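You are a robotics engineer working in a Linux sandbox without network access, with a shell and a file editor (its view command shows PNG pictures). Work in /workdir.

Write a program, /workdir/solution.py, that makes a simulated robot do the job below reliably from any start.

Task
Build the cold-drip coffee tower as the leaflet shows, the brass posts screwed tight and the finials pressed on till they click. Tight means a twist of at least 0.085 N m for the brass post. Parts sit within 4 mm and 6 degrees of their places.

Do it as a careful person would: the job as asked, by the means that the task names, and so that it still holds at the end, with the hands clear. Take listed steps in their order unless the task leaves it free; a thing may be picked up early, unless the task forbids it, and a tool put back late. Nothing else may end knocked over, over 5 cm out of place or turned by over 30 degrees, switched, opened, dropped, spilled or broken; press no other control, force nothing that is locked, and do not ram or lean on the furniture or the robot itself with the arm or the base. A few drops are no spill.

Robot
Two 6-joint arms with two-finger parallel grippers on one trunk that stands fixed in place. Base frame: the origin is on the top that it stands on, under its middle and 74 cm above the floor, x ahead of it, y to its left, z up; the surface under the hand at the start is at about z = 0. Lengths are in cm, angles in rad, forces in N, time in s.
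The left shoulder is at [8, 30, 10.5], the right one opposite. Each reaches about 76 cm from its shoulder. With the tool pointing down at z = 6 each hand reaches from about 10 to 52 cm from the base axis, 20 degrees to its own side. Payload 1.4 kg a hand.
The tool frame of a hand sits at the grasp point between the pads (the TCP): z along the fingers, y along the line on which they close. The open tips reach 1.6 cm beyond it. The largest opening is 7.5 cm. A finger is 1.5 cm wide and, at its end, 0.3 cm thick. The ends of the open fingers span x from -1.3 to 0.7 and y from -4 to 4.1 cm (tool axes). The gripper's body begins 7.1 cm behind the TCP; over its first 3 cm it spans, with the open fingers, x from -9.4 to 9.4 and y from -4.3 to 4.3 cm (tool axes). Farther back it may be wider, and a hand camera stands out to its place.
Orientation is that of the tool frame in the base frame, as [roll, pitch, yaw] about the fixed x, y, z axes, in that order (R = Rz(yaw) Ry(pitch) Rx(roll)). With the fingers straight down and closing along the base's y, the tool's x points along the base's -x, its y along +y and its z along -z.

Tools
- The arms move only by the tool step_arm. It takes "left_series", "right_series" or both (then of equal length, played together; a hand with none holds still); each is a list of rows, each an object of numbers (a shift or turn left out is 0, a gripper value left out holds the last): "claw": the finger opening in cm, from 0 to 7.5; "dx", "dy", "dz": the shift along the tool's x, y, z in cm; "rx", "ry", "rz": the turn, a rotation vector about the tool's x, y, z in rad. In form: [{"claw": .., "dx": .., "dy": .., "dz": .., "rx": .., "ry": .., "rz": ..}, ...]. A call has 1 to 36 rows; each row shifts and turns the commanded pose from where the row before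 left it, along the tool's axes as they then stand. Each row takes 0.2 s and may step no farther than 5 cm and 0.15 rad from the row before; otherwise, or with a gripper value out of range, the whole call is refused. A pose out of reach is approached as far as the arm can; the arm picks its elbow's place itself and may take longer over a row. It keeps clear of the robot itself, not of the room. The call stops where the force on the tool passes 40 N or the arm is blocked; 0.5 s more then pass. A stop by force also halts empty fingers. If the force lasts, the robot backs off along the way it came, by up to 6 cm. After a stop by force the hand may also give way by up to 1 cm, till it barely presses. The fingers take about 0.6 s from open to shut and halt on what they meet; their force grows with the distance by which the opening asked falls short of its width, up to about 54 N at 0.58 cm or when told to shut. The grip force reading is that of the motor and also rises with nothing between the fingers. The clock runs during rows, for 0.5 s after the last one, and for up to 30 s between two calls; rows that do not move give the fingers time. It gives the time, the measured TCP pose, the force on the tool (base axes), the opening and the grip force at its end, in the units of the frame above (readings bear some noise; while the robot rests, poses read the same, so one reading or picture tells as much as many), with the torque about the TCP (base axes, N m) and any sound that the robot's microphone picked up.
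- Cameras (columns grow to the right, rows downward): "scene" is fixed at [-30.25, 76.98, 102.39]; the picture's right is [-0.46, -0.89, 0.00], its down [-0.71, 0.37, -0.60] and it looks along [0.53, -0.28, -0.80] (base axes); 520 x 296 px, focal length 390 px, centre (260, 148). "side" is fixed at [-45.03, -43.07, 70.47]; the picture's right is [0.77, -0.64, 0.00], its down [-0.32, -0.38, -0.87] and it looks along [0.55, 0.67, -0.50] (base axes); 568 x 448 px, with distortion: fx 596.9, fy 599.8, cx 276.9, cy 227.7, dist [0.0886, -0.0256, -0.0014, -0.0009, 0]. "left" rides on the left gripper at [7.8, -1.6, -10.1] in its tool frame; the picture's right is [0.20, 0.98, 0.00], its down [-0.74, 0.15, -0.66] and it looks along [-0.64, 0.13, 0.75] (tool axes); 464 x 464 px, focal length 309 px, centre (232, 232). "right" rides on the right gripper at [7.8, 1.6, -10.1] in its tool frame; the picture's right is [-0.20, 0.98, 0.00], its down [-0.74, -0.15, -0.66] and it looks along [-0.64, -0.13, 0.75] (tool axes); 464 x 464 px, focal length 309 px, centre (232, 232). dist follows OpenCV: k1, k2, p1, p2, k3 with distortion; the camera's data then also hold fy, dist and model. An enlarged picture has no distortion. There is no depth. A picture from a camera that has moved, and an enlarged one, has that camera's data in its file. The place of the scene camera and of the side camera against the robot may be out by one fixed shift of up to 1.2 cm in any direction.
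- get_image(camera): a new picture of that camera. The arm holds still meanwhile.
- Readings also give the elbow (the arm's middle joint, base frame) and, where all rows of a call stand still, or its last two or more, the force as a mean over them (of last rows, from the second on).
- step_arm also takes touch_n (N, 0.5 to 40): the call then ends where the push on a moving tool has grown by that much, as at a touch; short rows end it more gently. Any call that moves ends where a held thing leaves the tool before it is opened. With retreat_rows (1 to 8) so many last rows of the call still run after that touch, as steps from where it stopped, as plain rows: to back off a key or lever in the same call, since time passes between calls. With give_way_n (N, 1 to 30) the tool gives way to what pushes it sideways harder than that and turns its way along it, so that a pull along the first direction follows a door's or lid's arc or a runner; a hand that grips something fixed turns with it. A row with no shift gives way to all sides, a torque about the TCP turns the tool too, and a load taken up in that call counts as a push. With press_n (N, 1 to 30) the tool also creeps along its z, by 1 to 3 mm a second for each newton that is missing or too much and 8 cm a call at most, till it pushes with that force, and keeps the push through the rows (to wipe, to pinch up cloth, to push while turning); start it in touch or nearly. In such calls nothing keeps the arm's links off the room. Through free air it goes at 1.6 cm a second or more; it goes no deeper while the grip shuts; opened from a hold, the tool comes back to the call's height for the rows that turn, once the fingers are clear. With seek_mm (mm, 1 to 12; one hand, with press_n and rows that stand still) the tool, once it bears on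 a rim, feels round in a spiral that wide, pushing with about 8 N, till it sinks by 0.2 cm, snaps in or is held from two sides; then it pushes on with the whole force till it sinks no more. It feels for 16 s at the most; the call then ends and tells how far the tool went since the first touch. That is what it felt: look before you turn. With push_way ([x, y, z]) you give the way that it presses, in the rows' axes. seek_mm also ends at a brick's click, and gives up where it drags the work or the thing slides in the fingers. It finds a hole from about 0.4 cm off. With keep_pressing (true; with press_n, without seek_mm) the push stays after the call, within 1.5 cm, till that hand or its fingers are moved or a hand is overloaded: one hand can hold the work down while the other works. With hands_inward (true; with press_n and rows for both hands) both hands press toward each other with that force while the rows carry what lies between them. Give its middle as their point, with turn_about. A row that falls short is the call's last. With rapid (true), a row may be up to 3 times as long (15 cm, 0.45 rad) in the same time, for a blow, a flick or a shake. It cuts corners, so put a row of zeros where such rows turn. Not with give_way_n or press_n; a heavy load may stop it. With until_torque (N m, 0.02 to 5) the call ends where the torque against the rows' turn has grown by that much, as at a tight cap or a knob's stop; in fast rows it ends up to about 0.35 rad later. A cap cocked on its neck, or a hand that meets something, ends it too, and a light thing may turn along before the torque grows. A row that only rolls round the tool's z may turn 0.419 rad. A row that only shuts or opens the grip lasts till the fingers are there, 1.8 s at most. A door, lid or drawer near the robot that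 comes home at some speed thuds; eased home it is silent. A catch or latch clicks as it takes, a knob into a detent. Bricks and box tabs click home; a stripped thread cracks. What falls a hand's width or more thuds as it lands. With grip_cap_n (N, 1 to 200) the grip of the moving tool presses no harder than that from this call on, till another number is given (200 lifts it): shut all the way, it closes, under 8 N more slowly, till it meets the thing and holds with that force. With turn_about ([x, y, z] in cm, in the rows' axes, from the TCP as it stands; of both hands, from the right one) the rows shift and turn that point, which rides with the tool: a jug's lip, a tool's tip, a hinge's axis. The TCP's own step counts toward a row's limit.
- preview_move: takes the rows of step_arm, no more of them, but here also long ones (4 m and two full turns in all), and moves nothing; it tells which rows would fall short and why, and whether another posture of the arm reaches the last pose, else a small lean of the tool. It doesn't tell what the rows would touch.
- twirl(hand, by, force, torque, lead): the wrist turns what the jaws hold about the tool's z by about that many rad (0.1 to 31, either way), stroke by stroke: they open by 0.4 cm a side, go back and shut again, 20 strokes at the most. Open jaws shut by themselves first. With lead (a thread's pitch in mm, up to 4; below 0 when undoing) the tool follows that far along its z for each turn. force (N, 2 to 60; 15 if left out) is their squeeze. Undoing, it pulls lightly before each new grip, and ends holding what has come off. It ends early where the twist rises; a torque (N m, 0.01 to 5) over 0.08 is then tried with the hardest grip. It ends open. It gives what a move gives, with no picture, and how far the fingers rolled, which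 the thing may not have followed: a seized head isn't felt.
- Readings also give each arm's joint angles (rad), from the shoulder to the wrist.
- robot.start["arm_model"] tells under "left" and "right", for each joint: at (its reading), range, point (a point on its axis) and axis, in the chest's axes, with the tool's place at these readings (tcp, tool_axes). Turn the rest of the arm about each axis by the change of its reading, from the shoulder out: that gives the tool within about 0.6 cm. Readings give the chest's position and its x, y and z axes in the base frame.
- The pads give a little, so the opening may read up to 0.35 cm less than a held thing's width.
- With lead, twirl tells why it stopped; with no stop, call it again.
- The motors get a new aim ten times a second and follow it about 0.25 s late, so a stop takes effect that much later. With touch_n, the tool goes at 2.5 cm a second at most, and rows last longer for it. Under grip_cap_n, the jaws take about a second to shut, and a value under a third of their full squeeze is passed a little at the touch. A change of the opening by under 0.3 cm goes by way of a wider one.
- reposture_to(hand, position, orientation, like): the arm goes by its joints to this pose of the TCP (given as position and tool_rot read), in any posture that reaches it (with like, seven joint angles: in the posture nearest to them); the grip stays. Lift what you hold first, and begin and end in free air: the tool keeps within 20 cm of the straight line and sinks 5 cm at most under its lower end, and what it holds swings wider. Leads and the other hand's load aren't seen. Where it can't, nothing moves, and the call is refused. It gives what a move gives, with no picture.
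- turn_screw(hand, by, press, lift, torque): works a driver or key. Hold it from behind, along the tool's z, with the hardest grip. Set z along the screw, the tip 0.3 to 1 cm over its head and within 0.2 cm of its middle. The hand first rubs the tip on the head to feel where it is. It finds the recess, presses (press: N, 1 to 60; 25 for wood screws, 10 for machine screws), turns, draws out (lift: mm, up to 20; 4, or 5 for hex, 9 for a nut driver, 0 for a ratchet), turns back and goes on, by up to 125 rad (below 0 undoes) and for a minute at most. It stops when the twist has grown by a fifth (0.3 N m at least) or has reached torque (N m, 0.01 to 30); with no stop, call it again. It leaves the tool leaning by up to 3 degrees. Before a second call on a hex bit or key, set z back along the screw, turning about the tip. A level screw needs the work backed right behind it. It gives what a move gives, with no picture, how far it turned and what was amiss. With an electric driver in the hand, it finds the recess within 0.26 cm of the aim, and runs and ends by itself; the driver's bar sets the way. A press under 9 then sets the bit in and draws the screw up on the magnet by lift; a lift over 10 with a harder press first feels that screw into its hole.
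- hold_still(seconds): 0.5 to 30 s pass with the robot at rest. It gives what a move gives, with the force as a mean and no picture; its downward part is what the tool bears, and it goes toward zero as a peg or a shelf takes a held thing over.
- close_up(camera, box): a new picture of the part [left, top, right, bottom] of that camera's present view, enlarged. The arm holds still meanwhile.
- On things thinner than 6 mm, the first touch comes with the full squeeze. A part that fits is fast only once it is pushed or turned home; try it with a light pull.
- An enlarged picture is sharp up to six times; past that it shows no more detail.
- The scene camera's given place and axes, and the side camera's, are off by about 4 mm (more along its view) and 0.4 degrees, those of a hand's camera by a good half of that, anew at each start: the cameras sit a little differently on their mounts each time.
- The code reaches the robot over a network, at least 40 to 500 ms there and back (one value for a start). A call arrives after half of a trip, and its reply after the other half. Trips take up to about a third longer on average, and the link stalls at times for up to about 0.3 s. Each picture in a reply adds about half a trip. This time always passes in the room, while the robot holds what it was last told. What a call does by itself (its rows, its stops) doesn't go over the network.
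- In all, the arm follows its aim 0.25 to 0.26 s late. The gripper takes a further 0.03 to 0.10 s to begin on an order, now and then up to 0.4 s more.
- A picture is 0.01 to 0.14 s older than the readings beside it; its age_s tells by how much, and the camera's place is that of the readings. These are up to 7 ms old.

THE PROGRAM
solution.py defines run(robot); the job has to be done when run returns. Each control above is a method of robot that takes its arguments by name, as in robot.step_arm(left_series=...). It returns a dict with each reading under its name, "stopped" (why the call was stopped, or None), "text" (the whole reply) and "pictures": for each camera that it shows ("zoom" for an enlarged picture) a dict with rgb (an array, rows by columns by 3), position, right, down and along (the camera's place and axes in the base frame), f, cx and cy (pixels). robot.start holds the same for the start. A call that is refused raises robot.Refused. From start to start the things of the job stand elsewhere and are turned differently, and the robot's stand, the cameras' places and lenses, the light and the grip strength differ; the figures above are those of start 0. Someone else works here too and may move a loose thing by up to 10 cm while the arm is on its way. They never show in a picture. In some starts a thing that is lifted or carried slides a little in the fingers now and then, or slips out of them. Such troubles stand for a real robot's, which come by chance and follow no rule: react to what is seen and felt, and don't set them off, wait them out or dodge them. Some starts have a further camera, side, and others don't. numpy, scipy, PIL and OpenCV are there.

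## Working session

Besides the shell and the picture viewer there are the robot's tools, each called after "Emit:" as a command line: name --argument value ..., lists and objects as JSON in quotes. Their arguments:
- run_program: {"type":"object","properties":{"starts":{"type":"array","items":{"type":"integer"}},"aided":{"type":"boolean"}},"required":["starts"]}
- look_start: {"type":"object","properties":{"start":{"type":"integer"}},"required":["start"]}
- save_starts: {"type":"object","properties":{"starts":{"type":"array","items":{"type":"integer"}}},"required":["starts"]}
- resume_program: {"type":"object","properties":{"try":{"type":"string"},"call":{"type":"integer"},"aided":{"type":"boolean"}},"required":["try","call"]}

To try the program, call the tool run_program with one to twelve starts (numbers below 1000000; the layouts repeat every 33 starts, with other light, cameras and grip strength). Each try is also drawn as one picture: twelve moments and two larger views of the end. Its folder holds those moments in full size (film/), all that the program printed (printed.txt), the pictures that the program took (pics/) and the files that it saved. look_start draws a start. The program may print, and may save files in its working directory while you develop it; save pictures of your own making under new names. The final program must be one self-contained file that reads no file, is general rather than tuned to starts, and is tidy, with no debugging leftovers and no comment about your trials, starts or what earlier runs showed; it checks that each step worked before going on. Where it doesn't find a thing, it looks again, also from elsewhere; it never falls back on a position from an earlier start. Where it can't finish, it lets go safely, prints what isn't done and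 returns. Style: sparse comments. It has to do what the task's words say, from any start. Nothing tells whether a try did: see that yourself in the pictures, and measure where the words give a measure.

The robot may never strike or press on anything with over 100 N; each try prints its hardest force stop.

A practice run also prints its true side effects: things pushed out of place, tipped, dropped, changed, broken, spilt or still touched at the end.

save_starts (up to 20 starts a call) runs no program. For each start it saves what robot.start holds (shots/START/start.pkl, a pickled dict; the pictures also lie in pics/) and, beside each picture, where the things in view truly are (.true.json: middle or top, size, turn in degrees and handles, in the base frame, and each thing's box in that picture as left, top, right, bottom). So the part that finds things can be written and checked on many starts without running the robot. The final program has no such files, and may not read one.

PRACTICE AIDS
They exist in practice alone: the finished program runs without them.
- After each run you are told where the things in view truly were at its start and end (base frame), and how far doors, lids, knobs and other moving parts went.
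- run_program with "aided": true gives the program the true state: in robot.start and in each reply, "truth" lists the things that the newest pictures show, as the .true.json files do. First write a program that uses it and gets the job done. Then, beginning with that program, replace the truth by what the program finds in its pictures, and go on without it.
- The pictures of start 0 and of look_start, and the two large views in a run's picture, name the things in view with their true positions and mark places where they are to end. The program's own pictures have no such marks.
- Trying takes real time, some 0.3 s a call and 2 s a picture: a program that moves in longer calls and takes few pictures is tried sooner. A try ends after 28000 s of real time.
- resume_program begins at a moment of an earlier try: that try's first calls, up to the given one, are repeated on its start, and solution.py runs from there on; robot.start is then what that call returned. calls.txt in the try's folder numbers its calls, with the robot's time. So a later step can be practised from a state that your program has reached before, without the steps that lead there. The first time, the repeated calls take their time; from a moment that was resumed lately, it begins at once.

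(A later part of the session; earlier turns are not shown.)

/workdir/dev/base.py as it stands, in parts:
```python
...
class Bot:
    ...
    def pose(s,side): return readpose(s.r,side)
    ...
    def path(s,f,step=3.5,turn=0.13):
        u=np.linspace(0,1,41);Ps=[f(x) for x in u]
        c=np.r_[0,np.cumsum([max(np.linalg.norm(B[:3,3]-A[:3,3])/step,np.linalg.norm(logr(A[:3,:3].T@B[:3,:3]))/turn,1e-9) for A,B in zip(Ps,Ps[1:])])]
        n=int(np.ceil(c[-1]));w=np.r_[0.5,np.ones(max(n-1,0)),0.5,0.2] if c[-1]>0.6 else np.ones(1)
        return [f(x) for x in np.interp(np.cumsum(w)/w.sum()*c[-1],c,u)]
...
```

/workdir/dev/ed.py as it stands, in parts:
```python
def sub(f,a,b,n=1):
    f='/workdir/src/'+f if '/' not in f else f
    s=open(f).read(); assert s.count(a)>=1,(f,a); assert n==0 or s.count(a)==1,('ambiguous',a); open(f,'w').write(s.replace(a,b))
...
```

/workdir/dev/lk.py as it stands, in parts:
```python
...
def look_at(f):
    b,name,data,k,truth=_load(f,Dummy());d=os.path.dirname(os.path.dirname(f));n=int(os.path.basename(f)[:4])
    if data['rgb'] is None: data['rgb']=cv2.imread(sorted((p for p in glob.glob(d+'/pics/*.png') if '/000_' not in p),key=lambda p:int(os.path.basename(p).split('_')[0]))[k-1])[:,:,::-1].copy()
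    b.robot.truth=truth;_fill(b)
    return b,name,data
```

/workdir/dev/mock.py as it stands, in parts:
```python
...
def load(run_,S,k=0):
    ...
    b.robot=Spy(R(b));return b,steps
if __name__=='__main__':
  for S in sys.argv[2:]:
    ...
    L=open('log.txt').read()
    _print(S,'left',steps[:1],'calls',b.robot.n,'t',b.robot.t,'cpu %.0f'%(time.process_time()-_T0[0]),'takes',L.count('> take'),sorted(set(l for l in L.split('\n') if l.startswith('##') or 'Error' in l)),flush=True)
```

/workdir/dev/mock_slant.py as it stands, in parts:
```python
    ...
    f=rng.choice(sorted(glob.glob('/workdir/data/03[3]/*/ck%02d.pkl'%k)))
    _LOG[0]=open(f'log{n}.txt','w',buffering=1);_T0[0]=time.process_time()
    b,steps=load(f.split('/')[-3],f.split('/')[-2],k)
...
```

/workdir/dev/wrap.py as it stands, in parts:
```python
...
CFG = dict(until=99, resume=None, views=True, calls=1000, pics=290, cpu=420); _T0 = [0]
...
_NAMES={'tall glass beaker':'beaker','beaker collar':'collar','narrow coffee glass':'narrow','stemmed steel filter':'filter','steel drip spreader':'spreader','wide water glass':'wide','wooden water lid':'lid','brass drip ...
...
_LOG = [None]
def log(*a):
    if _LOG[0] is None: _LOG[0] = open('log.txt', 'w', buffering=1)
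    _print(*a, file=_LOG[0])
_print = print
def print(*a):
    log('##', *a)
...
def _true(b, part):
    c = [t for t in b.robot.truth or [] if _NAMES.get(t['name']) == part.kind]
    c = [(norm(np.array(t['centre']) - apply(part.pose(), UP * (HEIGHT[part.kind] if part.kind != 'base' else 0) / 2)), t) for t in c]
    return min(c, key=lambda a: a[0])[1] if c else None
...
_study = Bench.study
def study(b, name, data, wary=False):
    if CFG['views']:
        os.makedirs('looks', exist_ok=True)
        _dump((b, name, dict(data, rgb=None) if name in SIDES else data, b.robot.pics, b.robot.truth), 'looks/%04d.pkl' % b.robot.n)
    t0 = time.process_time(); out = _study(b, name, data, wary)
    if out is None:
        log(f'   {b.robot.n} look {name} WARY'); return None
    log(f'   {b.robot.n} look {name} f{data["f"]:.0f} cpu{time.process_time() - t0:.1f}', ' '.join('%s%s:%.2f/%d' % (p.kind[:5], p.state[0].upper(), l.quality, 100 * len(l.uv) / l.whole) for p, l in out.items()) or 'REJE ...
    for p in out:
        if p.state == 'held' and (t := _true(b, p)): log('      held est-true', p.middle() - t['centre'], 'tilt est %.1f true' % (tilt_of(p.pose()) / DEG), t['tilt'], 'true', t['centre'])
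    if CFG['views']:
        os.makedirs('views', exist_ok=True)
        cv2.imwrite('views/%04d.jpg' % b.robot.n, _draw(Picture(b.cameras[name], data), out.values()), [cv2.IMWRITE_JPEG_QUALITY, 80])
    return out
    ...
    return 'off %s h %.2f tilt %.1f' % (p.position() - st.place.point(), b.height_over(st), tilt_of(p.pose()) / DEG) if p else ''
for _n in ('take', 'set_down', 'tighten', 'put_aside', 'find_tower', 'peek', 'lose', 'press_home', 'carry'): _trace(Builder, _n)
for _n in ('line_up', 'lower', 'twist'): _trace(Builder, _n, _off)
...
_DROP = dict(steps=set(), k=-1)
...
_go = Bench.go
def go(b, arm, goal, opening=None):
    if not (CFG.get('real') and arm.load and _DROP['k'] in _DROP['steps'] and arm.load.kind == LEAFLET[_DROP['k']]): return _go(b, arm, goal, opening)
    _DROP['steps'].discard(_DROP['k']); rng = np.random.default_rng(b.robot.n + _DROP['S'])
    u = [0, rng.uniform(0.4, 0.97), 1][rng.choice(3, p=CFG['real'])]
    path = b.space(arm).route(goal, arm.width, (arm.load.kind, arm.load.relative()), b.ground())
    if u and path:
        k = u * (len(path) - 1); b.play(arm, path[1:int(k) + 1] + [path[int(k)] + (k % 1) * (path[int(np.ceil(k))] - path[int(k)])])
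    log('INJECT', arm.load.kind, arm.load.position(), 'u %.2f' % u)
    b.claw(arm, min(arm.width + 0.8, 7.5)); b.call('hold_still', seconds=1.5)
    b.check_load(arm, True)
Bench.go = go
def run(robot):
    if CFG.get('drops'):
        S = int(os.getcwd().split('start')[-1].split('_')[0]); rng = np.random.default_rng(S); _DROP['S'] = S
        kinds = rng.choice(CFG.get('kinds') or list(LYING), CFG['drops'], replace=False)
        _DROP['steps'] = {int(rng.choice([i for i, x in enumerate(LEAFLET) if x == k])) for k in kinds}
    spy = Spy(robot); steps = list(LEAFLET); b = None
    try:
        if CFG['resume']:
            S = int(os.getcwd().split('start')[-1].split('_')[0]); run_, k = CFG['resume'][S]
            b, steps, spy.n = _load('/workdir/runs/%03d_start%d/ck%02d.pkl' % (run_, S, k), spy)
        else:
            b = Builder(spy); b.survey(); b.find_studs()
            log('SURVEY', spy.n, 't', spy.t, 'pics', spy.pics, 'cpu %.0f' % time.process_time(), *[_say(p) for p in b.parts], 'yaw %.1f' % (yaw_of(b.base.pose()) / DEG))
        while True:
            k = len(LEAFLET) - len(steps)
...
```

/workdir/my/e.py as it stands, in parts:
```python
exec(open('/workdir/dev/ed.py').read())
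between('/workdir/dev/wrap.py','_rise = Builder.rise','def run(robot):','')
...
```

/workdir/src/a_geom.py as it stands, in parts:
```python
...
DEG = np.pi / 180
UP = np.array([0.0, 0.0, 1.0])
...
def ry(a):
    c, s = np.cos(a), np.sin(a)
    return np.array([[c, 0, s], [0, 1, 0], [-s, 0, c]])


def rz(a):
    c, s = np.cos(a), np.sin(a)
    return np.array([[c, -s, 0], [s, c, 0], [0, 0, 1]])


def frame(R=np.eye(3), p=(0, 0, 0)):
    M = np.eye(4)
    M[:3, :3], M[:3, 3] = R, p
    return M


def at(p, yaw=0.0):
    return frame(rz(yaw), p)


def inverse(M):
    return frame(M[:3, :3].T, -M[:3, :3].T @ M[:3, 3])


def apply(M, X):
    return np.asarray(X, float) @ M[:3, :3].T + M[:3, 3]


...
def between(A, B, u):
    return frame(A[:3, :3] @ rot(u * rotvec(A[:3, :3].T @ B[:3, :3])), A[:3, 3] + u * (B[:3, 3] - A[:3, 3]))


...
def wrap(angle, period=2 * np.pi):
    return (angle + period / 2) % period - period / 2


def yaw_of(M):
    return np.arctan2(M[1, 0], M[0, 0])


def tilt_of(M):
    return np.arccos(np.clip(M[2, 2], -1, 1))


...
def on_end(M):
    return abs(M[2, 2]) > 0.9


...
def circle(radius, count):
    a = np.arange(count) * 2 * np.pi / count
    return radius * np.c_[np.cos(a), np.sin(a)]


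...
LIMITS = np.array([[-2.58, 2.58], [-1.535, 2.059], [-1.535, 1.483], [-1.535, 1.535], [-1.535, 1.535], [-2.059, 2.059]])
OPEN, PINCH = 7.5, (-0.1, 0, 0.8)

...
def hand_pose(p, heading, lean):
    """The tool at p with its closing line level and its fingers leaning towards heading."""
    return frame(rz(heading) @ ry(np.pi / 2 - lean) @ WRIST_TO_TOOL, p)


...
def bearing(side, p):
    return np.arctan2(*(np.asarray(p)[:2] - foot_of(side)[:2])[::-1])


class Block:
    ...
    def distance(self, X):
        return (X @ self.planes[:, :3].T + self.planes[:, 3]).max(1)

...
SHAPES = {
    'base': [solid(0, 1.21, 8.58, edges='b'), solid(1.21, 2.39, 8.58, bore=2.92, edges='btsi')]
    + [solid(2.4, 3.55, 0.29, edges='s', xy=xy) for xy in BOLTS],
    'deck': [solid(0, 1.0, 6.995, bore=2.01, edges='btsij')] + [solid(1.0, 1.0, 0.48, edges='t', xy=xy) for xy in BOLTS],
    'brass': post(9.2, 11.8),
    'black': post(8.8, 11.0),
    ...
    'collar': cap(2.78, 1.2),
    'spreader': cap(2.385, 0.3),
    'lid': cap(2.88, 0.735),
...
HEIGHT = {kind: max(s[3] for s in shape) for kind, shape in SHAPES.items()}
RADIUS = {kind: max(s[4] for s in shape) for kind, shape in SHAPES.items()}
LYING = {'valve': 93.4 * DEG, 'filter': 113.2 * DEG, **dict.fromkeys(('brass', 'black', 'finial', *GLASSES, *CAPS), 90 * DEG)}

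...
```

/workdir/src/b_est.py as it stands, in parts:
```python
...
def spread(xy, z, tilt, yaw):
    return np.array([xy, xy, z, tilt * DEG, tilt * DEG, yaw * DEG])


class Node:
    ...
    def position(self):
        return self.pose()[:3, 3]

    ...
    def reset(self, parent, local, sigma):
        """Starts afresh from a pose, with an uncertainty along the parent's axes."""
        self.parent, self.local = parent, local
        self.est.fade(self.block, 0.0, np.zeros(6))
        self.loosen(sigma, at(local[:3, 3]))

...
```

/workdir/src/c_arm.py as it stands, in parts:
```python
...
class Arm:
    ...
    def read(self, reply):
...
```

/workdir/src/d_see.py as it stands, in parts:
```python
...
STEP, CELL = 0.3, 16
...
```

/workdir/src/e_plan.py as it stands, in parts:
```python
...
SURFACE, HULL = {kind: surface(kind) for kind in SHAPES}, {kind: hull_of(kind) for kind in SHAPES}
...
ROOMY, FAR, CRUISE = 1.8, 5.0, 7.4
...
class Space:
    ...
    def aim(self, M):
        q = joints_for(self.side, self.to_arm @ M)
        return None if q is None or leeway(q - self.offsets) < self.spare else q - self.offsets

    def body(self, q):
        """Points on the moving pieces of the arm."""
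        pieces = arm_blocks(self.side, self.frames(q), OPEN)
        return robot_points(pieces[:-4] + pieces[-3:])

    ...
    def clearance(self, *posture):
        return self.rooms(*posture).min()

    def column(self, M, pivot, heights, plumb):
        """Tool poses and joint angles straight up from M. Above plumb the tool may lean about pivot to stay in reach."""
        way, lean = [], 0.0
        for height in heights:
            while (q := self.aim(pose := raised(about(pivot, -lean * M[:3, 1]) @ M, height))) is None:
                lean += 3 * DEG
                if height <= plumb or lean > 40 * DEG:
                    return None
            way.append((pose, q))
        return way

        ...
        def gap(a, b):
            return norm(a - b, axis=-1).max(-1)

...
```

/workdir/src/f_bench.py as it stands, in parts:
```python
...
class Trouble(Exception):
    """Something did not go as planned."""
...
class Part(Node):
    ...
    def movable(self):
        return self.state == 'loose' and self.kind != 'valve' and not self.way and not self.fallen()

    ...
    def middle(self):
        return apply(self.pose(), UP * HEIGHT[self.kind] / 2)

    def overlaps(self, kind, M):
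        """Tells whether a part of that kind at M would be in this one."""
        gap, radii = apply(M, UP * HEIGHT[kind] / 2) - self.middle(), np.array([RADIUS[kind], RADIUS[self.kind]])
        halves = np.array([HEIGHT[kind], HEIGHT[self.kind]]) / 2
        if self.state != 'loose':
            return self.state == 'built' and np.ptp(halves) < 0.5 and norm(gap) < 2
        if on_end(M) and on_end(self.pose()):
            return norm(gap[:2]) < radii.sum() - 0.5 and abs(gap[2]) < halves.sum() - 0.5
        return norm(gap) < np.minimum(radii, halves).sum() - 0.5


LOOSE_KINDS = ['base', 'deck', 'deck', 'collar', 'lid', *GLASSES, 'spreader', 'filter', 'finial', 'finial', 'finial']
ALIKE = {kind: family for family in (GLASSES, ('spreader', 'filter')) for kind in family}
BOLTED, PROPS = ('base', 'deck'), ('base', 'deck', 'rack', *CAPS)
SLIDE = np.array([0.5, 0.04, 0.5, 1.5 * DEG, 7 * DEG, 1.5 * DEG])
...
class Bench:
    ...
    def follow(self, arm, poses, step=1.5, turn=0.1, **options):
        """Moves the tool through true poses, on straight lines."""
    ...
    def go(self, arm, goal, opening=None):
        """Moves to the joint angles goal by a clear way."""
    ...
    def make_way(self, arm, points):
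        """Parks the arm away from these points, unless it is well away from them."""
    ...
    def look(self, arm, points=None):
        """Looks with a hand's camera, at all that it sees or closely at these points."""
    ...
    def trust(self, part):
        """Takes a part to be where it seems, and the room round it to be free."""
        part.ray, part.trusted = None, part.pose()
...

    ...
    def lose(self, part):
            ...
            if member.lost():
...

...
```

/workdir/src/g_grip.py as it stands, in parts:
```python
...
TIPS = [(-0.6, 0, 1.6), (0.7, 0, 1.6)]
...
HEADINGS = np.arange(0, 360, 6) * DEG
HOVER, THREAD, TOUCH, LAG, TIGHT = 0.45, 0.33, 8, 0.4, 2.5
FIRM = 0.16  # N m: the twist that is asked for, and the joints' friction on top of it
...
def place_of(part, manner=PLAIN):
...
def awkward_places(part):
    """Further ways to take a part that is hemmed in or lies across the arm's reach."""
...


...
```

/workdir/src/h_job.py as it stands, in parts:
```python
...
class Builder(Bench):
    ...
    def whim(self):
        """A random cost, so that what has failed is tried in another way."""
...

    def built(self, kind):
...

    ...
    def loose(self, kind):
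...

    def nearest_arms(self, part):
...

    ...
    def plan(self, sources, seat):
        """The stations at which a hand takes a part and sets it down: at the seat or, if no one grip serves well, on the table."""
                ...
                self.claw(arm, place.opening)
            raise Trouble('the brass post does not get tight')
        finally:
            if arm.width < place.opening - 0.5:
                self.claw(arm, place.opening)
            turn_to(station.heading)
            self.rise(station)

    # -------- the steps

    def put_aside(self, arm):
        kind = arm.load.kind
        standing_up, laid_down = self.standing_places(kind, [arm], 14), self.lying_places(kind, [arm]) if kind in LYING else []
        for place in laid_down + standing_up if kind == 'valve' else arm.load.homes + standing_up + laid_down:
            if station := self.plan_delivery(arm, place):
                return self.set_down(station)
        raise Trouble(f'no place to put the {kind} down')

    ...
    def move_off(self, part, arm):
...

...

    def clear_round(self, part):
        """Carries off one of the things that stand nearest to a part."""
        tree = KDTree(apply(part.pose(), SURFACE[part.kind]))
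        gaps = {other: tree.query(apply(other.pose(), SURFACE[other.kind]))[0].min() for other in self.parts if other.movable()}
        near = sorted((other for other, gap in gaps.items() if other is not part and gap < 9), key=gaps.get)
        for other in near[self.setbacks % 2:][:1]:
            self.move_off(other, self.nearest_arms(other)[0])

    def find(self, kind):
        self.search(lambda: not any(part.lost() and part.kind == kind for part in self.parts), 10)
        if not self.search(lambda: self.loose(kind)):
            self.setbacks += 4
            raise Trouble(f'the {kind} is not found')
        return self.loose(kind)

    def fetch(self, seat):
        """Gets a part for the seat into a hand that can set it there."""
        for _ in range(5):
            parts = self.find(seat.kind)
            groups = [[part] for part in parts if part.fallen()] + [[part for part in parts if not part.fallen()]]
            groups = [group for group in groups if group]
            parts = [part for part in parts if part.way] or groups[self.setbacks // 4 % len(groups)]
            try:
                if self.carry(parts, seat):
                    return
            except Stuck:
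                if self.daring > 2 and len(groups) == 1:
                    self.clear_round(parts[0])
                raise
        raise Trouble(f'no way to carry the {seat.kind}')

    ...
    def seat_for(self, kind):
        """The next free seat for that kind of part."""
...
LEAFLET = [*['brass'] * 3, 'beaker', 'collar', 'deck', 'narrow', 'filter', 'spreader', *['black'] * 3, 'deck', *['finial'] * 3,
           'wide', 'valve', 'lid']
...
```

```bash
cd /workdir && ls -la . dev src my 2>&1 | head -100; find runs -type f | wc -l; find data -type f | wc -l; find . -type f | wc -l; ls /tmp | head -30; df -h /workdir | tail -1
```

```text
.:
total 240
drwxr-xr-x  22 agent agent   4096 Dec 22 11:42 .
drwxr-xr-x  22 root  root    4096 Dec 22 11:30 ..
drwxr-xr-x   2 agent agent   4096 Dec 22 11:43 __pycache__
drwxr-xr-x  27 agent agent   4096 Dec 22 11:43 data
drwxr-xr-x   2 agent agent   4096 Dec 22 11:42 dev
drwxr-xr-x   2 agent agent   4096 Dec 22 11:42 my
drwxr-xr-x   2 agent agent   4096 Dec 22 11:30 pics
drwxr-xr-x 222 agent agent  12288 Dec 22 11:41 runs
drwxr-xr-x  35 agent agent   4096 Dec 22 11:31 shots
-rw-r--r--   1 agent agent 144034 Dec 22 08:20 solution.py
drwxr-xr-x   2 agent agent   4096 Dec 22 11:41 src
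drwxr-xr-x   2 agent agent   4096 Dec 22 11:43 src_bak_022
drwxr-xr-x   2 agent agent   4096 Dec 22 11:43 src_bak_023
drwxr-xr-x   2 agent agent   4096 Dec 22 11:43 src_bak_024
drwxr-xr-x   2 agent agent   4096 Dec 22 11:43 src_bak_026
drwxr-xr-x   2 agent agent   4096 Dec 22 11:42 src_bak_028
drwxr-xr-x   2 agent agent   4096 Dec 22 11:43 src_bak_030
drwxr-xr-x   2 agent agent   4096 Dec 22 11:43 src_bak_033
drwxr-xr-x   2 agent agent   4096 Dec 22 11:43 src_bak_034
drwxr-xr-x   2 agent agent   4096 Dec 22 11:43 src_bak_036
drwxr-xr-x   2 agent agent   4096 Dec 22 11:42 src_bak_037
drwxr-xr-x   2 agent agent   4096 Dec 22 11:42 src_bak_038
drwxr-xr-x   3 agent agent   4096 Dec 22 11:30 start0

dev:
total 128
drwxr-xr-x  2 agent agent  4096 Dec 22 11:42 .
drwxr-xr-x 22 agent agent  4096 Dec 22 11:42 ..
-rw-r--r--  1 agent agent  2971 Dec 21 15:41 ba.py
-rw-r--r--  1 agent agent  2396 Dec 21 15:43 ba1.py
-rw-r--r--  1 agent agent   376 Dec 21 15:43 ba2.py
-rw-r--r--  1 agent agent  5152 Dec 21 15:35 base.py
-rw-r--r--  1 agent agent  2282 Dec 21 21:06 cal.py
-rw-r--r--  1 agent agent   418 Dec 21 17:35 ed.py
-rw-r--r--  1 agent agent  2210 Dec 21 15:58 exp1.py
-rw-r--r--  1 agent agent   878 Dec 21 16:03 exp2.py
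-rw-r--r--  1 agent agent  1003 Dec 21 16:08 exp3.py
-rw-r--r--  1 agent agent   497 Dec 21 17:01 exp4.py
-rw-r--r--  1 agent agent   747 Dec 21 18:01 exp5.py
-rw-r--r--  1 agent agent   895 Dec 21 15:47 geo.json
-rw-r--r--  1 agent agent  7920 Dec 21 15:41 geo.py
-rw-r--r--  1 agent agent  1570 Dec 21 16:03 lib1.py
-rw-r--r--  1 agent agent  1357 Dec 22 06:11 lk.py
-rw-r--r--  1 agent agent   338 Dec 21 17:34 mk.py
-rw-r--r--  1 agent agent  3605 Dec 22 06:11 mock.py
-rw-r--r--  1 agent agent  1037 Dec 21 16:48 mock0.py
-rw-r--r--  1 agent agent  2411 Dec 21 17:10 off.py
-rw-r--r--  1 agent agent  2175 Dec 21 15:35 tour1.py
-rw-r--r--  1 agent agent   713 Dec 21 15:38 tour2.py
-rw-r--r--  1 agent agent  1717 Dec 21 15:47 tour3.py
-rw-r--r--  1 agent agent  1888 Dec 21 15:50 tour4.py
-rw-r--r--  1 agent agent  1302 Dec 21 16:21 tour5.py
-rw-r--r--  1 agent agent  3227 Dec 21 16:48 tour6.py
-rw-r--r--  1 agent agent 12005 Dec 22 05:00 wrap.py

my:
total 26176
drwxr-xr-x  2 agent agent    4096 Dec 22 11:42 .
drwxr-xr-x 22 agent agent    4096 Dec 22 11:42 ..
-rw-r--r--  1 agent agent 2981477 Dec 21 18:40 a.png
-rw-r--r--  1 agent agent 1230786 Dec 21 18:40 b.png
-rw-r--r--  1 agent agent   84367 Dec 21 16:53 cal1.pkl
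-rw-r--r--  1 agent agent   84347 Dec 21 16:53 cal13.pkl
-rw-r--r--  1 agent agent   84367 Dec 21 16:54 cal17.pkl
-rw-r--r--  1 agent agent   84386 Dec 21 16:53 cal19.pkl
-rw-r--r--  1 agent agent   84386 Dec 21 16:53 cal21.pkl
-rw-r--r--  1 agent agent   84367 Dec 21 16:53 cal23.pkl
-rw-r--r--  1 agent agent   84386 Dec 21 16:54 cal27.pkl
-rw-r--r--  1 agent agent   84386 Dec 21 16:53 cal3.pkl
-rw-r--r--  1 agent agent   84367 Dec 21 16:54 cal30.pkl
-rw-r--r--  1 agent agent   84386 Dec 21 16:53 cal4.pkl
-rw-r--r--  1 agent agent   84347 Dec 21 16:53 cal6.pkl
-rw-r--r--  1 agent agent   84347 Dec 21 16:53 cal7.pkl
-rw-r--r--  1 agent agent     662 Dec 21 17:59 crop.py
-rw-r--r--  1 agent agent  218298 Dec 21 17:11 det1.pkl
-rw-r--r--  1 agent agent  229432 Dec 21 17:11 det19.pkl
-rw-r--r--  1 agent agent     432 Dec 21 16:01 fr.py
-rw-r--r--  1 agent agent     748 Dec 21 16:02 fr2.py
-rw-r--r--  1 agent agent    1096 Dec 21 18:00 k1.py
-rw-r--r--  1 agent agent     781 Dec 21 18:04 k2.py
-rw-r--r--  1 agent agent    2021 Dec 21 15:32 kin.py
-rw-r--r--  1 agent agent     791 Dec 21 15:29 lay.py
-rw-r--r--  1 agent agent   74383 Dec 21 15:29 layouts.json
-rw-r--r--  1 agent agent 2889314 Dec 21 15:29 leaf.png
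-rw-r--r--  1 agent agent     614 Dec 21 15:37 m.py
-rw-r--r--  1 agent agent     877 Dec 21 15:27 mont.py
-rw-r--r--  1 agent agent 2281387 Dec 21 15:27 mont0.png
-rw-r--r--  1 agent agent 2237759 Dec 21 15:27 mont1.png
-rw-r--r--  1 agent agent 2326063 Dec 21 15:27 mont2.png
-rw-r--r--  1 agent agent 1582696 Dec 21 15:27 mont3.png
-rw-r--r--  1 agent agent   27626 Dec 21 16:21 res.pkl
-rw-r--r--  1 agent agent 2492129 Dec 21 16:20 s1.png
-rw-r--r--  1 agent agent 2348102 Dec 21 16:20 s2.png
-rw-r--r--  1 agent agent 2355304 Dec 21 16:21 s6.png
-rw-r--r--  1 agent agent 2347951 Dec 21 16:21 s7.png
-rw-r--r--  1 agent agent    1265 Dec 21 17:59 sh1.py
-rw-r--r--  1 agent agent     435 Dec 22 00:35 t1.py
-rw-r--r--  1 agent agent     811 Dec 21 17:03 t10.py
3827
1968
6320
ba0.pkl
bash_jobs.1000
bash_tool_673367a1-981d-4516-9ee4-fd3311ff2738
e.py
lk_sol.py
log.pkl
mlie1
mlie2
mock0
mock1
mock108
mock11
mock111
mock12
mock13
mock14
mock15
mock16
mock17
mock18
mock19
mock2
mock20
mock21
mock22
mock23
mock24
mock25
mock26
mock3
/dev/vda        252G  3.0G   79G   4% /
```

```bash
cd /workdir && ls -la src src_bak_038 src_bak_037; wc -l src/*; cat dev/mk.py dev/ed.py; echo; cat src/[a-h]_*.py > /tmp/cat.py; head -c $(stat -c %s /tmp/cat.py) solution.py | cmp - /tmp/cat.py && echo "src == solution prefix"; find runs/038_* -type f | sed 's/.*\.//' | sort | uniq -c; find runs/038_* -type f | head -20; find data -type f | sed 's/\/[^/]*$//' | cut -d/ -f1-2 | sort | uniq -c; ls /tmp/*.py; nproc; free -g
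```

```text
src:
total 156
drwxr-xr-x  2 agent agent  4096 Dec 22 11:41 .
drwxr-xr-x 22 agent agent  4096 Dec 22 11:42 ..
-rw-r--r--  1 agent agent 13263 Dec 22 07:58 a_geom.py
-rw-r--r--  1 agent agent 13117 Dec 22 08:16 b_est.py
-rw-r--r--  1 agent agent  6546 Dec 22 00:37 c_arm.py
-rw-r--r--  1 agent agent  9901 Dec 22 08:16 d_see.py
-rw-r--r--  1 agent agent  9930 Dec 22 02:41 e_plan.py
-rw-r--r--  1 agent agent 38105 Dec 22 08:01 f_bench.py
-rw-r--r--  1 agent agent 10133 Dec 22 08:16 g_grip.py
-rw-r--r--  1 agent agent 30913 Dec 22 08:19 h_job.py

src_bak_037:
total 8
drwxr-xr-x  2 agent agent 4096 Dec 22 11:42 .
drwxr-xr-x 22 agent agent 4096 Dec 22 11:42 ..

src_bak_038:
total 8
drwxr-xr-x  2 agent agent 4096 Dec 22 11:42 .
drwxr-xr-x 22 agent agent 4096 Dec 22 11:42 ..
   342 src/a_geom.py
   262 src/b_est.py
   131 src/c_arm.py
   179 src/d_see.py
   195 src/e_plan.py
   659 src/f_bench.py
   187 src/g_grip.py
   592 src/h_job.py
  2547 total
import sys,glob
src=''.join(open(f).read() for f in sorted(glob.glob('/workdir/src/[a-z]_*.py')))
if sys.argv[1:]!=['final']: src+=open('/workdir/dev/wrap.py').read().replace('#CFG#','CFG.update(%s)'%','.join(sys.argv[1:]))
compile(src,'solution.py','exec');open('/workdir/solution.py','w').write(src);print(len(src.split('\n')),'lines')
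def sub(f,a,b,n=1):
    f='/workdir/src/'+f if '/' not in f else f
    s=open(f).read(); assert s.count(a)>=1,(f,a); assert n==0 or s.count(a)==1,('ambiguous',a); open(f,'w').write(s.replace(a,b))
def between(f,a,b,new):
    f='/workdir/src/'+f if '/' not in f else f
    s=open(f).read(); assert s.count(a)==1,(f,a,s.count(a)); i=s.index(a); j=s.index(b,i+len(a)) if b else len(s); open(f,'w').write(s[:i]+new+s[j:])

src == solution prefix
     48 data/014_start15
    107 data/015_start1
    113 data/015_start13
    103 data/015_start17
    111 data/015_start19
    111 data/015_start21
    109 data/015_start23
    115 data/015_start27
    111 data/015_start3
    109 data/015_start30
    111 data/015_start4
    105 data/015_start6
    107 data/015_start7
    608 data/020
/tmp/cat.py
/tmp/e.py
/tmp/lk_sol.py
/tmp/mock_sol.py
/tmp/t.py
2
               total        used        free      shared  buff/cache   available
Mem:               3           0           3           0           0           3
Swap:              0           0           0
```

```bash
cd /workdir && ls data/020 data/020/* | head -40; find runs -name 'ck*.pkl' | sed 's/\/[^/]*$//' | sort | uniq -c | tail; find runs -type f | cut -d/ -f2 | cut -d_ -f1 | sort | uniq -c; cat src/c_arm.py
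```

```text
data/020:
0
1
3
4

data/020/0:
ck00.pkl
log.txt
looks
moves.pkl
pics

data/020/1:
log.txt
looks
moves.pkl
pics

data/020/3:
ck00.pkl
log.txt
looks
moves.pkl
pics

data/020/4:
ck00.pkl
log.txt
looks
moves.pkl
pics
      1 runs/022_start11
     14 runs/022_start12
     14 runs/022_start2
     13 runs/022_start3
     14 runs/022_start4
      2 runs/022_start5
     14 runs/022_start6
     14 runs/022_start7
     14 runs/022_start8
      9 runs/022_start9
      1 003
     14 004
      5 005
      5 006
     15 007
      5 008
     60 009
      5 010
      5 011
      5 012
     30 013
     48 014
     60 015
      5 016
    416 017
      5 018
     24 019
    379 020
     39 021
   2701 022


# ---------------------------------------------------------------- the robot

FRICTION = np.array([1.5, 2.2, 2.7, 8.8, 8.0, 8.7]) * 1e-3
STIFFNESS = np.array([300, 300, 450, 15, 17, 9]) * 100.0
BACKLASH = np.array([2.5e-3, 0, 0, 0, 0, 0])
SLOP = spread(0.045, 0.045, 0.13, 0.13)
# joint offsets, shift and tilt of the foot, and the bend of four joints under the hand's weight
ARM_MEAN = np.r_[np.zeros(10), -0.014, 2.4e-4, 0, 3e-4, 3e-4]
ARM_SIGMA = np.r_[0.012, 0.012, 0.02, 0.055, 0.035, 0.035, 2, 2, 2, 0.003, 0.005, 1e-4, 1e-4, 3e-4, 4e-4]


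def levers(frames):
    return np.r_[-UP, np.cross(apply(frames[6], (-4.4, 0, -9)), -UP)] @ joint_twists(frames)


def pushing(q, frames, point, force):
    """The angles to ask for so that the soft joints, standing at q, push that point straight down with that force."""
    return q - force * np.r_[UP, np.cross(point, UP)] @ joint_twists(frames) / STIFFNESS


class Arm:
    """An arm: its readings, its command and the errors that lie between the readings and its true pose."""

    def __init__(self, est, side, reply):
        self.est, self.side, self.foot = est, side, foot_of(side)
        self.block, self.slop = est.grow(ARM_SIGMA), est.grow(SLOP)
        self.q, self.play, self.load = joints_for(side, hand_pose((40, 29.7 * SIDES[side], 13), 0, 0)), 0.0, None
        self.refused = []  # postures at which the robot would not go on, for fear of meeting itself
        home = links(side, self.q)[6]
        est.measure((adjoint(at(-home[:3, 3])) @ self.jacobian())[:3], home[:3, 3] - self.position(), [0.2] * 3)
        self.read(reply)
        self.lose_command()

    def read(self, reply):
        side, s = self.side, SIDES[self.side]
        self.reading = frame(Rotation.from_euler('xyz', reply[side + '_tool_rot']).as_matrix(), reply[side + '_position'])
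        a = reply[side + '_joint angles']
        q = np.array([-s * a[0], a[1], a[3] - np.pi / 2, a[4], s * (a[5] - np.pi / 2), -s * a[6]])
        other = joints_for(side, self.reading)
        if other is not None and norm(other - q) < 0.02:
            q = (q + other) / 2
        moved = norm(q - self.q)
        if moved > 1e-3:
            keep = 0.65 * np.exp(-moved / 0.5)
            self.est.fade(self.slop, keep, SLOP * np.sqrt(1 - keep ** 2))
        self.play = np.clip(self.play + (q - self.q)[0] / BACKLASH[0], -1, 1)
        self.q, self.width = q, reply[side + '_width']
        self.force, self.torque = np.array(reply[side + '_contact_force']), np.array(reply[side + '_wrist_torque'])

    def errors(self, frames):
        """The true frame of the foot, and how far the joints stand from their readings."""
        x = self.est.x[self.block] + ARM_MEAN
        return at(x[6:9]) @ about(self.foot, (x[9], x[10], 0)), x[:6] + np.r_[0, x[11:], 0] * levers(frames)

    def frames(self):
        stand, offsets = self.errors(links(self.side, self.q))
        return [stand @ M for M in links(self.side, self.q + offsets - BACKLASH * self.play)]

    def slop_frame(self):
        x = self.est.x[self.slop]
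        return frame(rot(x[3:]), x[:3])

    def pose(self):
        return self.frames()[6] @ self.slop_frame()

    def position(self):
        return self.pose()[:3, 3]

    def jacobian(self):
        frames, J = self.frames(), np.zeros((6, len(self.est.x)))
        twists = joint_twists(frames)
        J[:, self.block] = np.c_[twists, adjoint(at(self.foot))[:, :5], (twists * levers(frames))[:, 1:5]]
        J[:, self.slop] = adjoint(frames[6])
        return J

    def aim(self, M):
        """The readings at which the tool truly lies at M, or None."""
        stand, offsets = self.errors(links(self.side, self.q))
        q = joints_for(self.side, inverse(stand) @ M @ inverse(self.slop_frame()))
        return None if q is None else q - self.errors(links(self.side, q))[1]

    def rows(self, path):
        """The rows that lead through these joint angles, with each joint led by its friction and backlash."""
        rows, way, play, last = [], np.zeros(6), self.play, self.q - BACKLASH * self.play
        for q in path:
            way = np.clip(way + (q - last) / 2e-3, -1, 1)
            play = np.clip(play + 2 * (q - last)[0] / BACKLASH[0], -1, 1)
            M, last = links(self.side, q + FRICTION * way + BACKLASH * play)[6], q
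            D = inverse(self.command) @ M
            pieces = int(max(norm(D[:3, 3]) / 4.9, norm(rotvec(D[:3, :3])) / 0.147)) + 1
            for A, B in itertools.pairwise(between(self.command, M, u) for u in np.linspace(0, 1, pieces + 1)):
                D = inverse(A) @ B
                rows.append(dict(zip(('dx', 'dy', 'dz', 'rx', 'ry', 'rz'), map(float, np.r_[D[:3, 3], rotvec(D[:3, :3])]))))
            self.command = frame(rot(rotvec(M[:3, :3])), M[:3, 3])
        self.expected = links(self.side, last + BACKLASH * play)[6]
        return rows

    def lose_command(self):
        """After a stop the command lies near the reading."""
        self.command, self.free_moves = self.reading, 0

    def learn_command(self):
        """A free move that ends off its aim tells where the command really lies."""
        self.free_moves = 1 if norm((self.reading - self.expected)[:3, 3]) > 1 else self.free_moves + 1
        self.command = between(self.command, self.reading @ inverse(self.expected) @ self.command, max(0.8 / self.free_moves, 0.2))

    def blocks(self):
        return arm_blocks(self.side, self.frames(), self.width)


def camera_pose(data):
    u, _, v = np.linalg.svd(np.array([data['right'], data['down'], data['along']]).T)
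    return frame(u @ v, data['position'])


def stitched(tiles):
    """One picture from enlarged parts of the same view."""
    scale = [tiles[0]['f'] / tile['f'] for tile in tiles]
    corners = np.array([k * np.array([-t['cx'], -t['cy'], t['rgb'].shape[1] - t['cx'], t['rgb'].shape[0] - t['cy']])
                        for k, t in zip(scale, tiles)])
    low = corners[:, :2].min(0)
    size = tuple(int(n) for n in corners[:, 2:].max(0) - low)
    rgb, known = np.zeros((size[1], size[0], 3), np.uint8), np.zeros(size[::-1], bool)
    for k, tile, corner in zip(scale, tiles, corners):
        A = np.c_[np.eye(2) * k, corner[:2] - low + (k - 1) / 2]
        covered = cv2.warpAffine(np.ones(tile['rgb'].shape[:2], np.uint8), A, size, flags=cv2.INTER_NEAREST) > 0
        rgb[covered] = cv2.warpAffine(np.ascontiguousarray(tile['rgb']), A, size, borderMode=cv2.BORDER_REPLICATE)[covered]
        known |= covered
    return dict(tiles[0], rgb=rgb, cx=-low[0], cy=-low[1], known=known)
```

```bash
cd /workdir && mkdir -p /tmp/keep022 && for d in runs/022_start*; do s=${d##*start}; mkdir -p /tmp/keep022/$s; cp $d/ck*.pkl /tmp/keep022/$s/ 2>/dev/null; done; du -sh /tmp/keep022; 
# my own old dumps only
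rm -rf data/* src_bak_* my/*.png my/*.pkl __pycache__; for d in runs/0*; do rm -rf $d/looks $d/views $d/ck*.pkl $d/moves.pkl; done
mv /tmp/keep022 data/022; cp -r src src_bak_038
cat > dev/keep.sh <<'E'
#!/bin/bash
for d in /workdir/runs/$1_start*; do s=${d##*start}; mkdir -p /workdir/data/$1/$s; cp -rl $d/pics /workdir/data/$1/$s/; mv $d/{looks,views,log.txt,moves.pkl} $d/ck*.pkl /workdir/data/$1/$s/ 2>/dev/null; done
E
cat > dev/sum.sh <<'E'
#!/bin/bash
for d in /workdir/data/$1/*/; do echo "== $(basename $d) $(grep ^END $d/log.txt)"; awk '/^STEP/{st=$2} /^##/{k=st" "substr($0,4,100); sub(/; trying again/,"",k); c[k]++; if(c[k]==1) o[n++]=k} /leant on/{l++} /heard: /{if($0!~/snap/){match($0,/heard: [a-z, ]*/); h=h" ["st" "substr($0,RSTART+7,RLENGTH-7)"]"}} END{for(i=0;i<n&&i<9;i++) print "  ",c[o[i]]"x", o[i]; if(l||h) print "   leant",l+0,h}' $d/log.txt; done
E
cat > dev/mocks.sh <<'E'
#!/bin/bash
export OMP_NUM_THREADS=1; r=$1; shift
printf "%s\n" "$@" | xargs -P2 -n1 timeout 280 python /workdir/dev/mock.py $r 2>&1 | cut -c1-330
E
cat > dev/chk.py <<'E'
import sys
exec(open('/workdir/dev/lk.py').read())
R,S,kind,first,count=sys.argv[1],sys.argv[2],sys.argv[3],int(sys.argv[4]),int(sys.argv[5])
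fs=[f for f in sorted(glob.glob(f"/workdir/data/{R}/{S}/looks/*.pkl")) if int(os.path.basename(f)[:4])>=first][:count]
for f in fs:
    b,name,data=look_at(f)
    ps=[p for p in b.parts if p.kind==kind and p.state!='built']
    st0=[(p.state,round(tilt_of(p.pose())/DEG)) for p in ps]
    t0=time.process_time();out=_study(b,name,data)
    tr=[(t['centre'],t['tilt']) for t in b.robot.truth or [] if _NAMES.get(t['name'])==kind]
    print(os.path.basename(f)[:4],name,st0,'->',[(p.state,p.middle().round(1).tolist(),round(tilt_of(p.pose())/DEG),p.matched,p in out and round(out[p].quality,2)) for p in ps],'true',tr,'cpu%.1f'%(time.process_time()-t0))
E
du -sh . ; find . -type f | wc -l; ls data/022/*| head -40; export OMP_NUM_THREADS=1; bash dev/mocks.sh 022 3 4
```

```text
55M	/tmp/keep022
267M	.
1027
data/022/0:
ck00.pkl
ck01.pkl
ck02.pkl
ck03.pkl
ck04.pkl

data/022/1:
ck00.pkl
ck01.pkl
ck02.pkl
ck03.pkl
ck04.pkl
ck05.pkl
ck06.pkl
ck07.pkl
ck08.pkl

data/022/11:
ck00.pkl

data/022/12:
ck00.pkl
ck01.pkl
ck02.pkl
ck03.pkl
ck04.pkl
ck05.pkl
ck06.pkl
ck07.pkl
ck08.pkl
ck09.pkl
ck10.pkl
ck11.pkl
ck12.pkl
ck13.pkl

data/022/2:
ck00.pkl
ck01.pkl
3 left [] calls 705 t 973.1 cpu 45 takes 20 []
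4 left [] calls 719 t 994.7 cpu 53 takes 20 []
```

```bash
cd /workdir && export OMP_NUM_THREADS=1 && python - <<'E'
exec(open('/workdir/dev/ed.py').read())
sub('a_geom.py',"""LYING = {""","""CORE = {kind: min(HEIGHT[kind] / 2, *[s[4] for s in shape if s[2] < HEIGHT[kind] / 2 < s[3]]) for kind, shape in SHAPES.items()}
LYING = {""")
between('f_bench.py',"        gap, radii = apply(M, UP * HEIGHT[kind] / 2) - self.middle()","\n\nLOOSE_KINDS","""        gap, heights = apply(M, UP * HEIGHT[kind] / 2) - self.middle(), (HEIGHT[kind], HEIGHT[self.kind])
        if self.state != 'loose':
            return self.state == 'built' and np.ptp(heights) < 1 and norm(gap) < 2
        if on_end(M) and on_end(self.pose()):
            return norm(gap[:2]) < RADIUS[kind] + RADIUS[self.kind] - 0.5 and abs(gap[2]) < np.mean(heights) - 0.5
        return norm(gap) < CORE[kind] + CORE[self.kind] - 0.5
""")
between('h_job.py',"    def clear_round(self, part):","    def find(self, kind):",'''    def make_room(self, part):
        """Pushes a part into the open, or carries off one of the things that stand nearest to it."""
        if self.setbacks % 3 != 2 and (push := next(self.pushes(part), None)):
            return self.push(part, *push)
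        tree = KDTree(apply(part.pose(), SURFACE[part.kind]))
        gaps = {other: tree.query(apply(other.pose(), SURFACE[other.kind]))[0].min() for other in self.parts if other.movable()}
        near = sorted((other for other, gap in gaps.items() if other is not part and gap < 9), key=gaps.get)
        for other in near[self.setbacks % 2:][:1]:
            self.move_off(other, self.nearest_arms(other)[0])

''')
sub('h_job.py',"self.clear_round(parts[0])","self.make_room(parts[0])")
sub('h_job.py',"    # -------- the steps\n",'''    # -------- pushing

    def ways_out(self, part, space):
        """The level directions in which a part is free to slide, those first that lead to room within good reach."""
        M, costs = part.pose(), []
        beside = space.points[:, 2] > apply(M, SURFACE[part.kind])[:, 2].min() + 0.4
        for way in np.c_[circle(1, 24), np.zeros(24)]:
            gaps = [(HULL[part.kind].distance(apply(inverse(M), space.points - length * way)) - space.radii)[beside].min()
                    for length in range(1, SHOVE + 2)]
            end = (part.middle() + SHOVE * way)[:2]
            if min(gaps) > -0.25:
                beyond = max((space.fence @ (*end, 1)).max() + 4, 0)
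                costs.append((((norm(end - space.arm.foot[:2]) - 32) / 10) ** 2 + beyond - min(gaps[-2], 4) + self.whim(), way))
        return [way for _, way in sorted(costs, key=lambda pair: pair[0])[:10]]

    def pushes(self, part):
        """Yields ways to push a part with shut fingers: the space, the column down to the part and the direction."""
        bottom = np.r_[part.middle()[:2], apply(part.pose(), SURFACE[part.kind])[:, 2].min().clip(0)]
        for arm in self.nearest_arms(part):
            space, others = self.space(arm, alone=True), self.space(arm, [part], True)
            choices = self.ways_out(part, others), (0.6, 1.8), np.array([20, 40, 0, 56, -20]) * DEG, np.array([0, -40, 40, -80, 80]) * DEG
            for way, z, lean, turn in itertools.product(*choices):
                M = hand_pose(bottom + UP * z, bearing(arm.side, bottom) + turn, lean) @ at(-np.mean(TIPS, 0))
                for back in np.arange(1.5, 9, 0.7) if bottom[2] + z < part.middle()[2] + 0.2 else []:
                    poses = [at((length - back) * way) @ M for length in range(SHOVE + 1)]
                    if space.allows(poses[0]):
                        column = space.column(poses[0], poses[0][:3, 3], np.linspace(0, CRUISE + ROOMY, 7), 1)
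                        if column and all(space.allows(pose) for pose, _ in column) and all(map(others.allows, poses)):
                            yield space, column, way
                        break

    def push(self, part, space, column, way):
        arm, before, (poses, postures) = space.arm, part.middle(), zip(*column)
        self.make_way(self.other(arm), np.vstack([space.body(q) for q in [*np.linspace(arm.q, postures[-1], 4), postures[0]]]))
        self.go(arm, postures[-1], SHUT)
        self.look(arm)
        if not part.matched or norm(part.middle() - before) > 0.6:
            return
        try:
            self.follow(arm, poses[::-1], step=1.8, rest=1)
            self.follow(arm, [at(SHOVE * way) @ poses[0]], step=0.5, free=False, touch_n=20)
        finally:
            part.handled, part.trusted = True, at((before + SHOVE * way) * [1, 1, 0])
            self.in_rack.pop(part, None)
            self.lose(part)
            self.follow(arm, [pose for pose in poses if pose[2, 3] > arm.position()[2] - 0.8], step=1.8)

    # -------- the steps
''')
sub('e_plan.py',"""    def column(self, M""","""    def allows(self, M):
        \"\"\"Tells whether the empty hand can be at M with its fingers shut.\"\"\"
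        return (q := self.aim(M)) is not None and self.clearance(q, SHUT) > 0.3

    def column(self, M""")
sub('a_geom.py',"OPEN, PINCH = 7.5, (-0.1, 0, 0.8)","OPEN, SHUT, PINCH = 7.5, 0.5, (-0.1, 0, 0.8)")
sub('g_grip.py',"HOVER, THREAD, TOUCH, LAG, TIGHT = 0.45, 0.33, 8, 0.4, 2.5","HOVER, THREAD, TOUCH, LAG, TIGHT, SHOVE = 0.45, 0.33, 8, 0.4, 2.5, 5")
E
cat > dev/mock_push.py <<'E'
"""mock_push.py seed count cases: awkward parts, is there a push?"""
import sys,glob,re;seed,count=int(sys.argv[1]),int(sys.argv[2]);cases=sys.argv[3:]
exec(open('/workdir/dev/mock.py').read().split("if __name__")[0])
os.makedirs(f'/tmp/mp{seed}',exist_ok=True);os.chdir(f'/tmp/mp{seed}')
for n in range(count):
    rng=np.random.default_rng(seed*1000+n)
    case=cases[n%len(cases)];kind={'edge':'spreader','rim':'collar','rimflip':'collar','ring':'collar','foot':'narrow','post':'black'}[case];k=LEAFLET.index(kind)+2*(kind=='black')
    f=rng.choice(sorted(glob.glob('/workdir/data/0*/*/ck%02d.pkl'%k)))
    _LOG[0]=open(f'log{n}.txt','w',buffering=1);_T0[0]=time.process_time()
    b,steps=load(f.split('/')[-3],f.split('/')[-2],k)
    if not b.loose(kind): continue
    p=b.loose(kind)[0];b.in_rack.pop(p,None);yaw=rng.uniform(0,6.28);B=at(b.base.position()*[1,1,0],yaw);mid=at(-UP*HEIGHT[kind]/2)
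    if case=='edge': M=at(b.base.position()*[1,1,0],yaw_of(b.base.pose())+rng.integers(3)*120*DEG+rng.uniform(40,80)*DEG)@at((4.5,0,15),rng.choice([-1,1])*0.7)@frame(ry(90*DEG))@mid
    if case in('rim','rimflip'): M=B@frame(ry((30 if case=='rim' else 210)*DEG),(10.84,0,2.0))@mid
    if case=='ring': M=at(b.built('brass')[rng.integers(3)].position()*[1,1,0]+UP*2.4)
    if case=='foot': M=at(b.nearest_arms(b.base)[0].foot*[1,1,0]+rz(rng.uniform(-1.3,1.3))@(8.5,0,0))
    if case=='post': M=B@at((9.5,0,0.84),90*DEG)@frame(ry(90*DEG))@mid
    p.reset(None,M,spread(.1,.05,.3,1));p.handled=True;b.trust(p);b.daring=3;b.setbacks=3;seat=b.seat=b.seat_for(kind)
    t0=time.process_time();r=b.plan([place_of(p)],seat) or b.plan(awkward_places(p),seat);t1=time.process_time()
    push=next(b.pushes(p),None);t2=time.process_time();ok=''
    if push:
        try: b.push(p,*push)
        except Exception as e: log(traceback.format_exc());ok='FAIL '+repr(e)[:80]
    _print(n,f.split('/')[-2],case,(apply(M,UP*HEIGHT[kind]/2)-b.base.position()).round(1),'route',bool(r),'cpu %.0f'%(t1-t0),'push',push and (push[0].side,push[2].round(2)),ok,'cpu %.0f'%(t2-t1),flush=True)
E
(timeout 280 python dev/mock_push.py 1 12 edge rimflip ring > /tmp/ms1.txt 2>&1 & timeout 280 python dev/mock_push.py 2 12 rim foot post > /tmp/ms2.txt 2>&1; wait); cut -c1-300 /tmp/ms1.txt /tmp/ms2.txt
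```

```text
0 12 edge [-4.5  0.2 15. ] route True cpu 2 push ('left', array([-0.71, -0.71,  0.  ]))  cpu 1
1 9 rimflip [10.8  1.1  2. ] route False cpu 9 push ('left', array([ 0.26, -0.97,  0.  ]))  cpu 3
2 6 ring [-2.6  4.8  3.2] route False cpu 4 push None  cpu 0
3 2 edge [ 2.2  3.9 15. ] route False cpu 2 push ('left', array([1., 0., 0.]))  cpu 2
4 7 rimflip [7.4 7.9 2. ] route True cpu 19 push ('left', array([ 0.97, -0.26,  0.  ]))  cpu 0
5 3 ring [5.5 0.  3.3] route False cpu 5 push None  cpu 0
6 4 edge [-4.5  0.6 15. ] route True cpu 2 push ('right', array([-0.5 ,  0.87,  0.  ]))  cpu 2
7 0 rimflip [ 4.3 -9.9  2. ] route True cpu 6 push ('left', array([1., 0., 0.]))  cpu 2
8 2 ring [5.5 0.  3.3] route False cpu 5 push None  cpu 0
9 7 edge [ 3.3  3.  15. ] route False cpu 2 push None  cpu 3
10 6 rimflip [-10.6  -2.4   2. ] route False cpu 5 push ('left', array([-0.26, -0.97,  0.  ]))  cpu 1
11 12 ring [ 5.5 -0.1  3.3] route False cpu 5 push None  cpu 0
0 12 rim [-6. -9.  2.] route True cpu 2 push ('left', array([ 0.5 , -0.87,  0.  ]))  cpu 2
1 1 foot [-22.   12.5   3.3] route False cpu 2 push ('left', array([0., 1., 0.]))  cpu 2
2 7 post [ 9.2 -2.3  0.8] route False cpu 9 push None  cpu 3
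3 7 rim [ 7.9 -7.4  2. ] route True cpu 1 push ('left', array([-0.26, -0.97,  0.  ]))  cpu 2
4 7 foot [-26.7   0.4   3.3] route False cpu 2 push None  cpu 1
5 3 post [-9.4  1.   0.9] route False cpu 10 push None  cpu 4
6 1 rim [-10.1  -3.9   2. ] route True cpu 2 push ('left', array([-0., -1.,  0.]))  cpu 2
7 3 foot [-24.2 -22.8   3.3] route False cpu 2 push None  cpu 2
8 6 post [-3.7 -8.7  0.8] route False cpu 6 push None  cpu 3
9 9 rim [-8.7 -6.4  2. ] route True cpu 2 push ('left', array([ 0.26, -0.97,  0.  ]))  cpu 3
10 7 foot [-23.1 -10.9   3.3] route False cpu 2 push None  cpu 2
11 6 post [-0.1  9.5  0.8] route False cpu 6 push None  cpu 2
```

```bash
cd /workdir && export OMP_NUM_THREADS=1 && python - <<'E'
exec(open('/workdir/dev/ed.py').read())
sub('h_job.py',"sorted(costs, key=lambda pair: pair[0])[:10]]","sorted(costs, key=lambda pair: pair[0])]")
w='/workdir/dev/wrap.py'
sub(w,"'press_home', 'carry'): _trace","'press_home', 'carry', 'push', 'make_room'): _trace")
sub(w,"""    _DROP['steps'].discard(_DROP['k']); rng = np.random.default_rng(b.robot.n + _DROP['S'])
""","""    if _DROP.get('dest') is None or not _DROP['dest'].parent: return _go(b, arm, goal, opening)
    _DROP[_DROP['k']] = _DROP.get(_DROP['k'], 0) + 1; b.setbacks = b.daring = 0
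    if _DROP[_DROP['k']] >= CFG.get('repeat', 1): _DROP['steps'].discard(_DROP['k'])
    rng = np.random.default_rng(b.robot.n + _DROP['S']); _DROP['stuck'] = _DROP[_DROP['k']] == CFG.get('stuck')
""")
sub(w,"Bench.go = go\n","""Bench.go = go
_sd = Builder.set_down
def set_down(b, station):
    _DROP['dest'] = station.place
    try: return _sd(b, station)
    finally: _DROP['dest'] = None
Builder.set_down = set_down
_carry = Builder.carry
def carry(b, parts, place):
    if _DROP.get('stuck'):
        _DROP['stuck'] = False; log('FORCED PUSH')
        if push := next(b.pushes(parts[0]), None): b.push(parts[0], *push); raise Trouble('pushed')
    return _carry(b, parts, place)
Builder.carry = carry
""")
sub(w,"""        if p.state == 'held' and""","""        if p.state == 'loose' and p.handled and not p.way and (t := _true(b, p)): log('      loose', p.kind, p.middle(), 'tilt %.0f' % (tilt_of(p.pose()) / DEG), 'true', t['centre'], t['tilt'])
        if p.state == 'held' and""")
E
(timeout 280 python dev/mock_push.py 2 9 post post foot > /tmp/ms2.txt 2>&1 & bash dev/mocks.sh 022 6; wait); cut -c1-300 /tmp/ms2.txt
```

```text
6 left [] calls 675 t 914.3 cpu 39 takes 19 []
0 2 post [-5.3 -7.9  0.9] route False cpu 11 push ('left', array([ 0.87, -0.5 ,  0.  ]))  cpu 3
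1 12 post [2.7 9.1 0.9] route False cpu 5 push ('left', array([-0.97,  0.26,  0.  ]))  cpu 1
2 8 foot [-22.7   6.4   3.3] route False cpu 2 push ('left', array([-0.26, -0.97,  0.  ]))  cpu 2
3 7 post [ 7.  -6.5  0.8] route False cpu 7 push None  cpu 3
4 6 post [-2.4  9.2  0.8] route False cpu 5 push None  cpu 2
5 2 foot [-24.2  19.1   3.3] route False cpu 2 push ('left', array([ 0.5 , -0.87,  0.  ]))  cpu 1
6 2 post [-8.9 -3.4  0.9] route False cpu 11 push ('left', array([ 0.26, -0.97,  0.  ]))  cpu 3
7 3 post [-9.4  1.1  0.9] route False cpu 9 push None  cpu 5
8 7 foot [-25.4  -0.4   3.3] route False cpu 2 push None  cpu 2
```

```bash
cd /workdir && export OMP_NUM_THREADS=1 && cp -r src src_bak_039 && python dev/mk.py calls=800 pics=270 cpu=500 until=9 drops=2 repeat=2 stuck=2 "kinds=['collar','spreader']" "real=(0.1,0.9,0.0)"
```

```text
2803 lines
```

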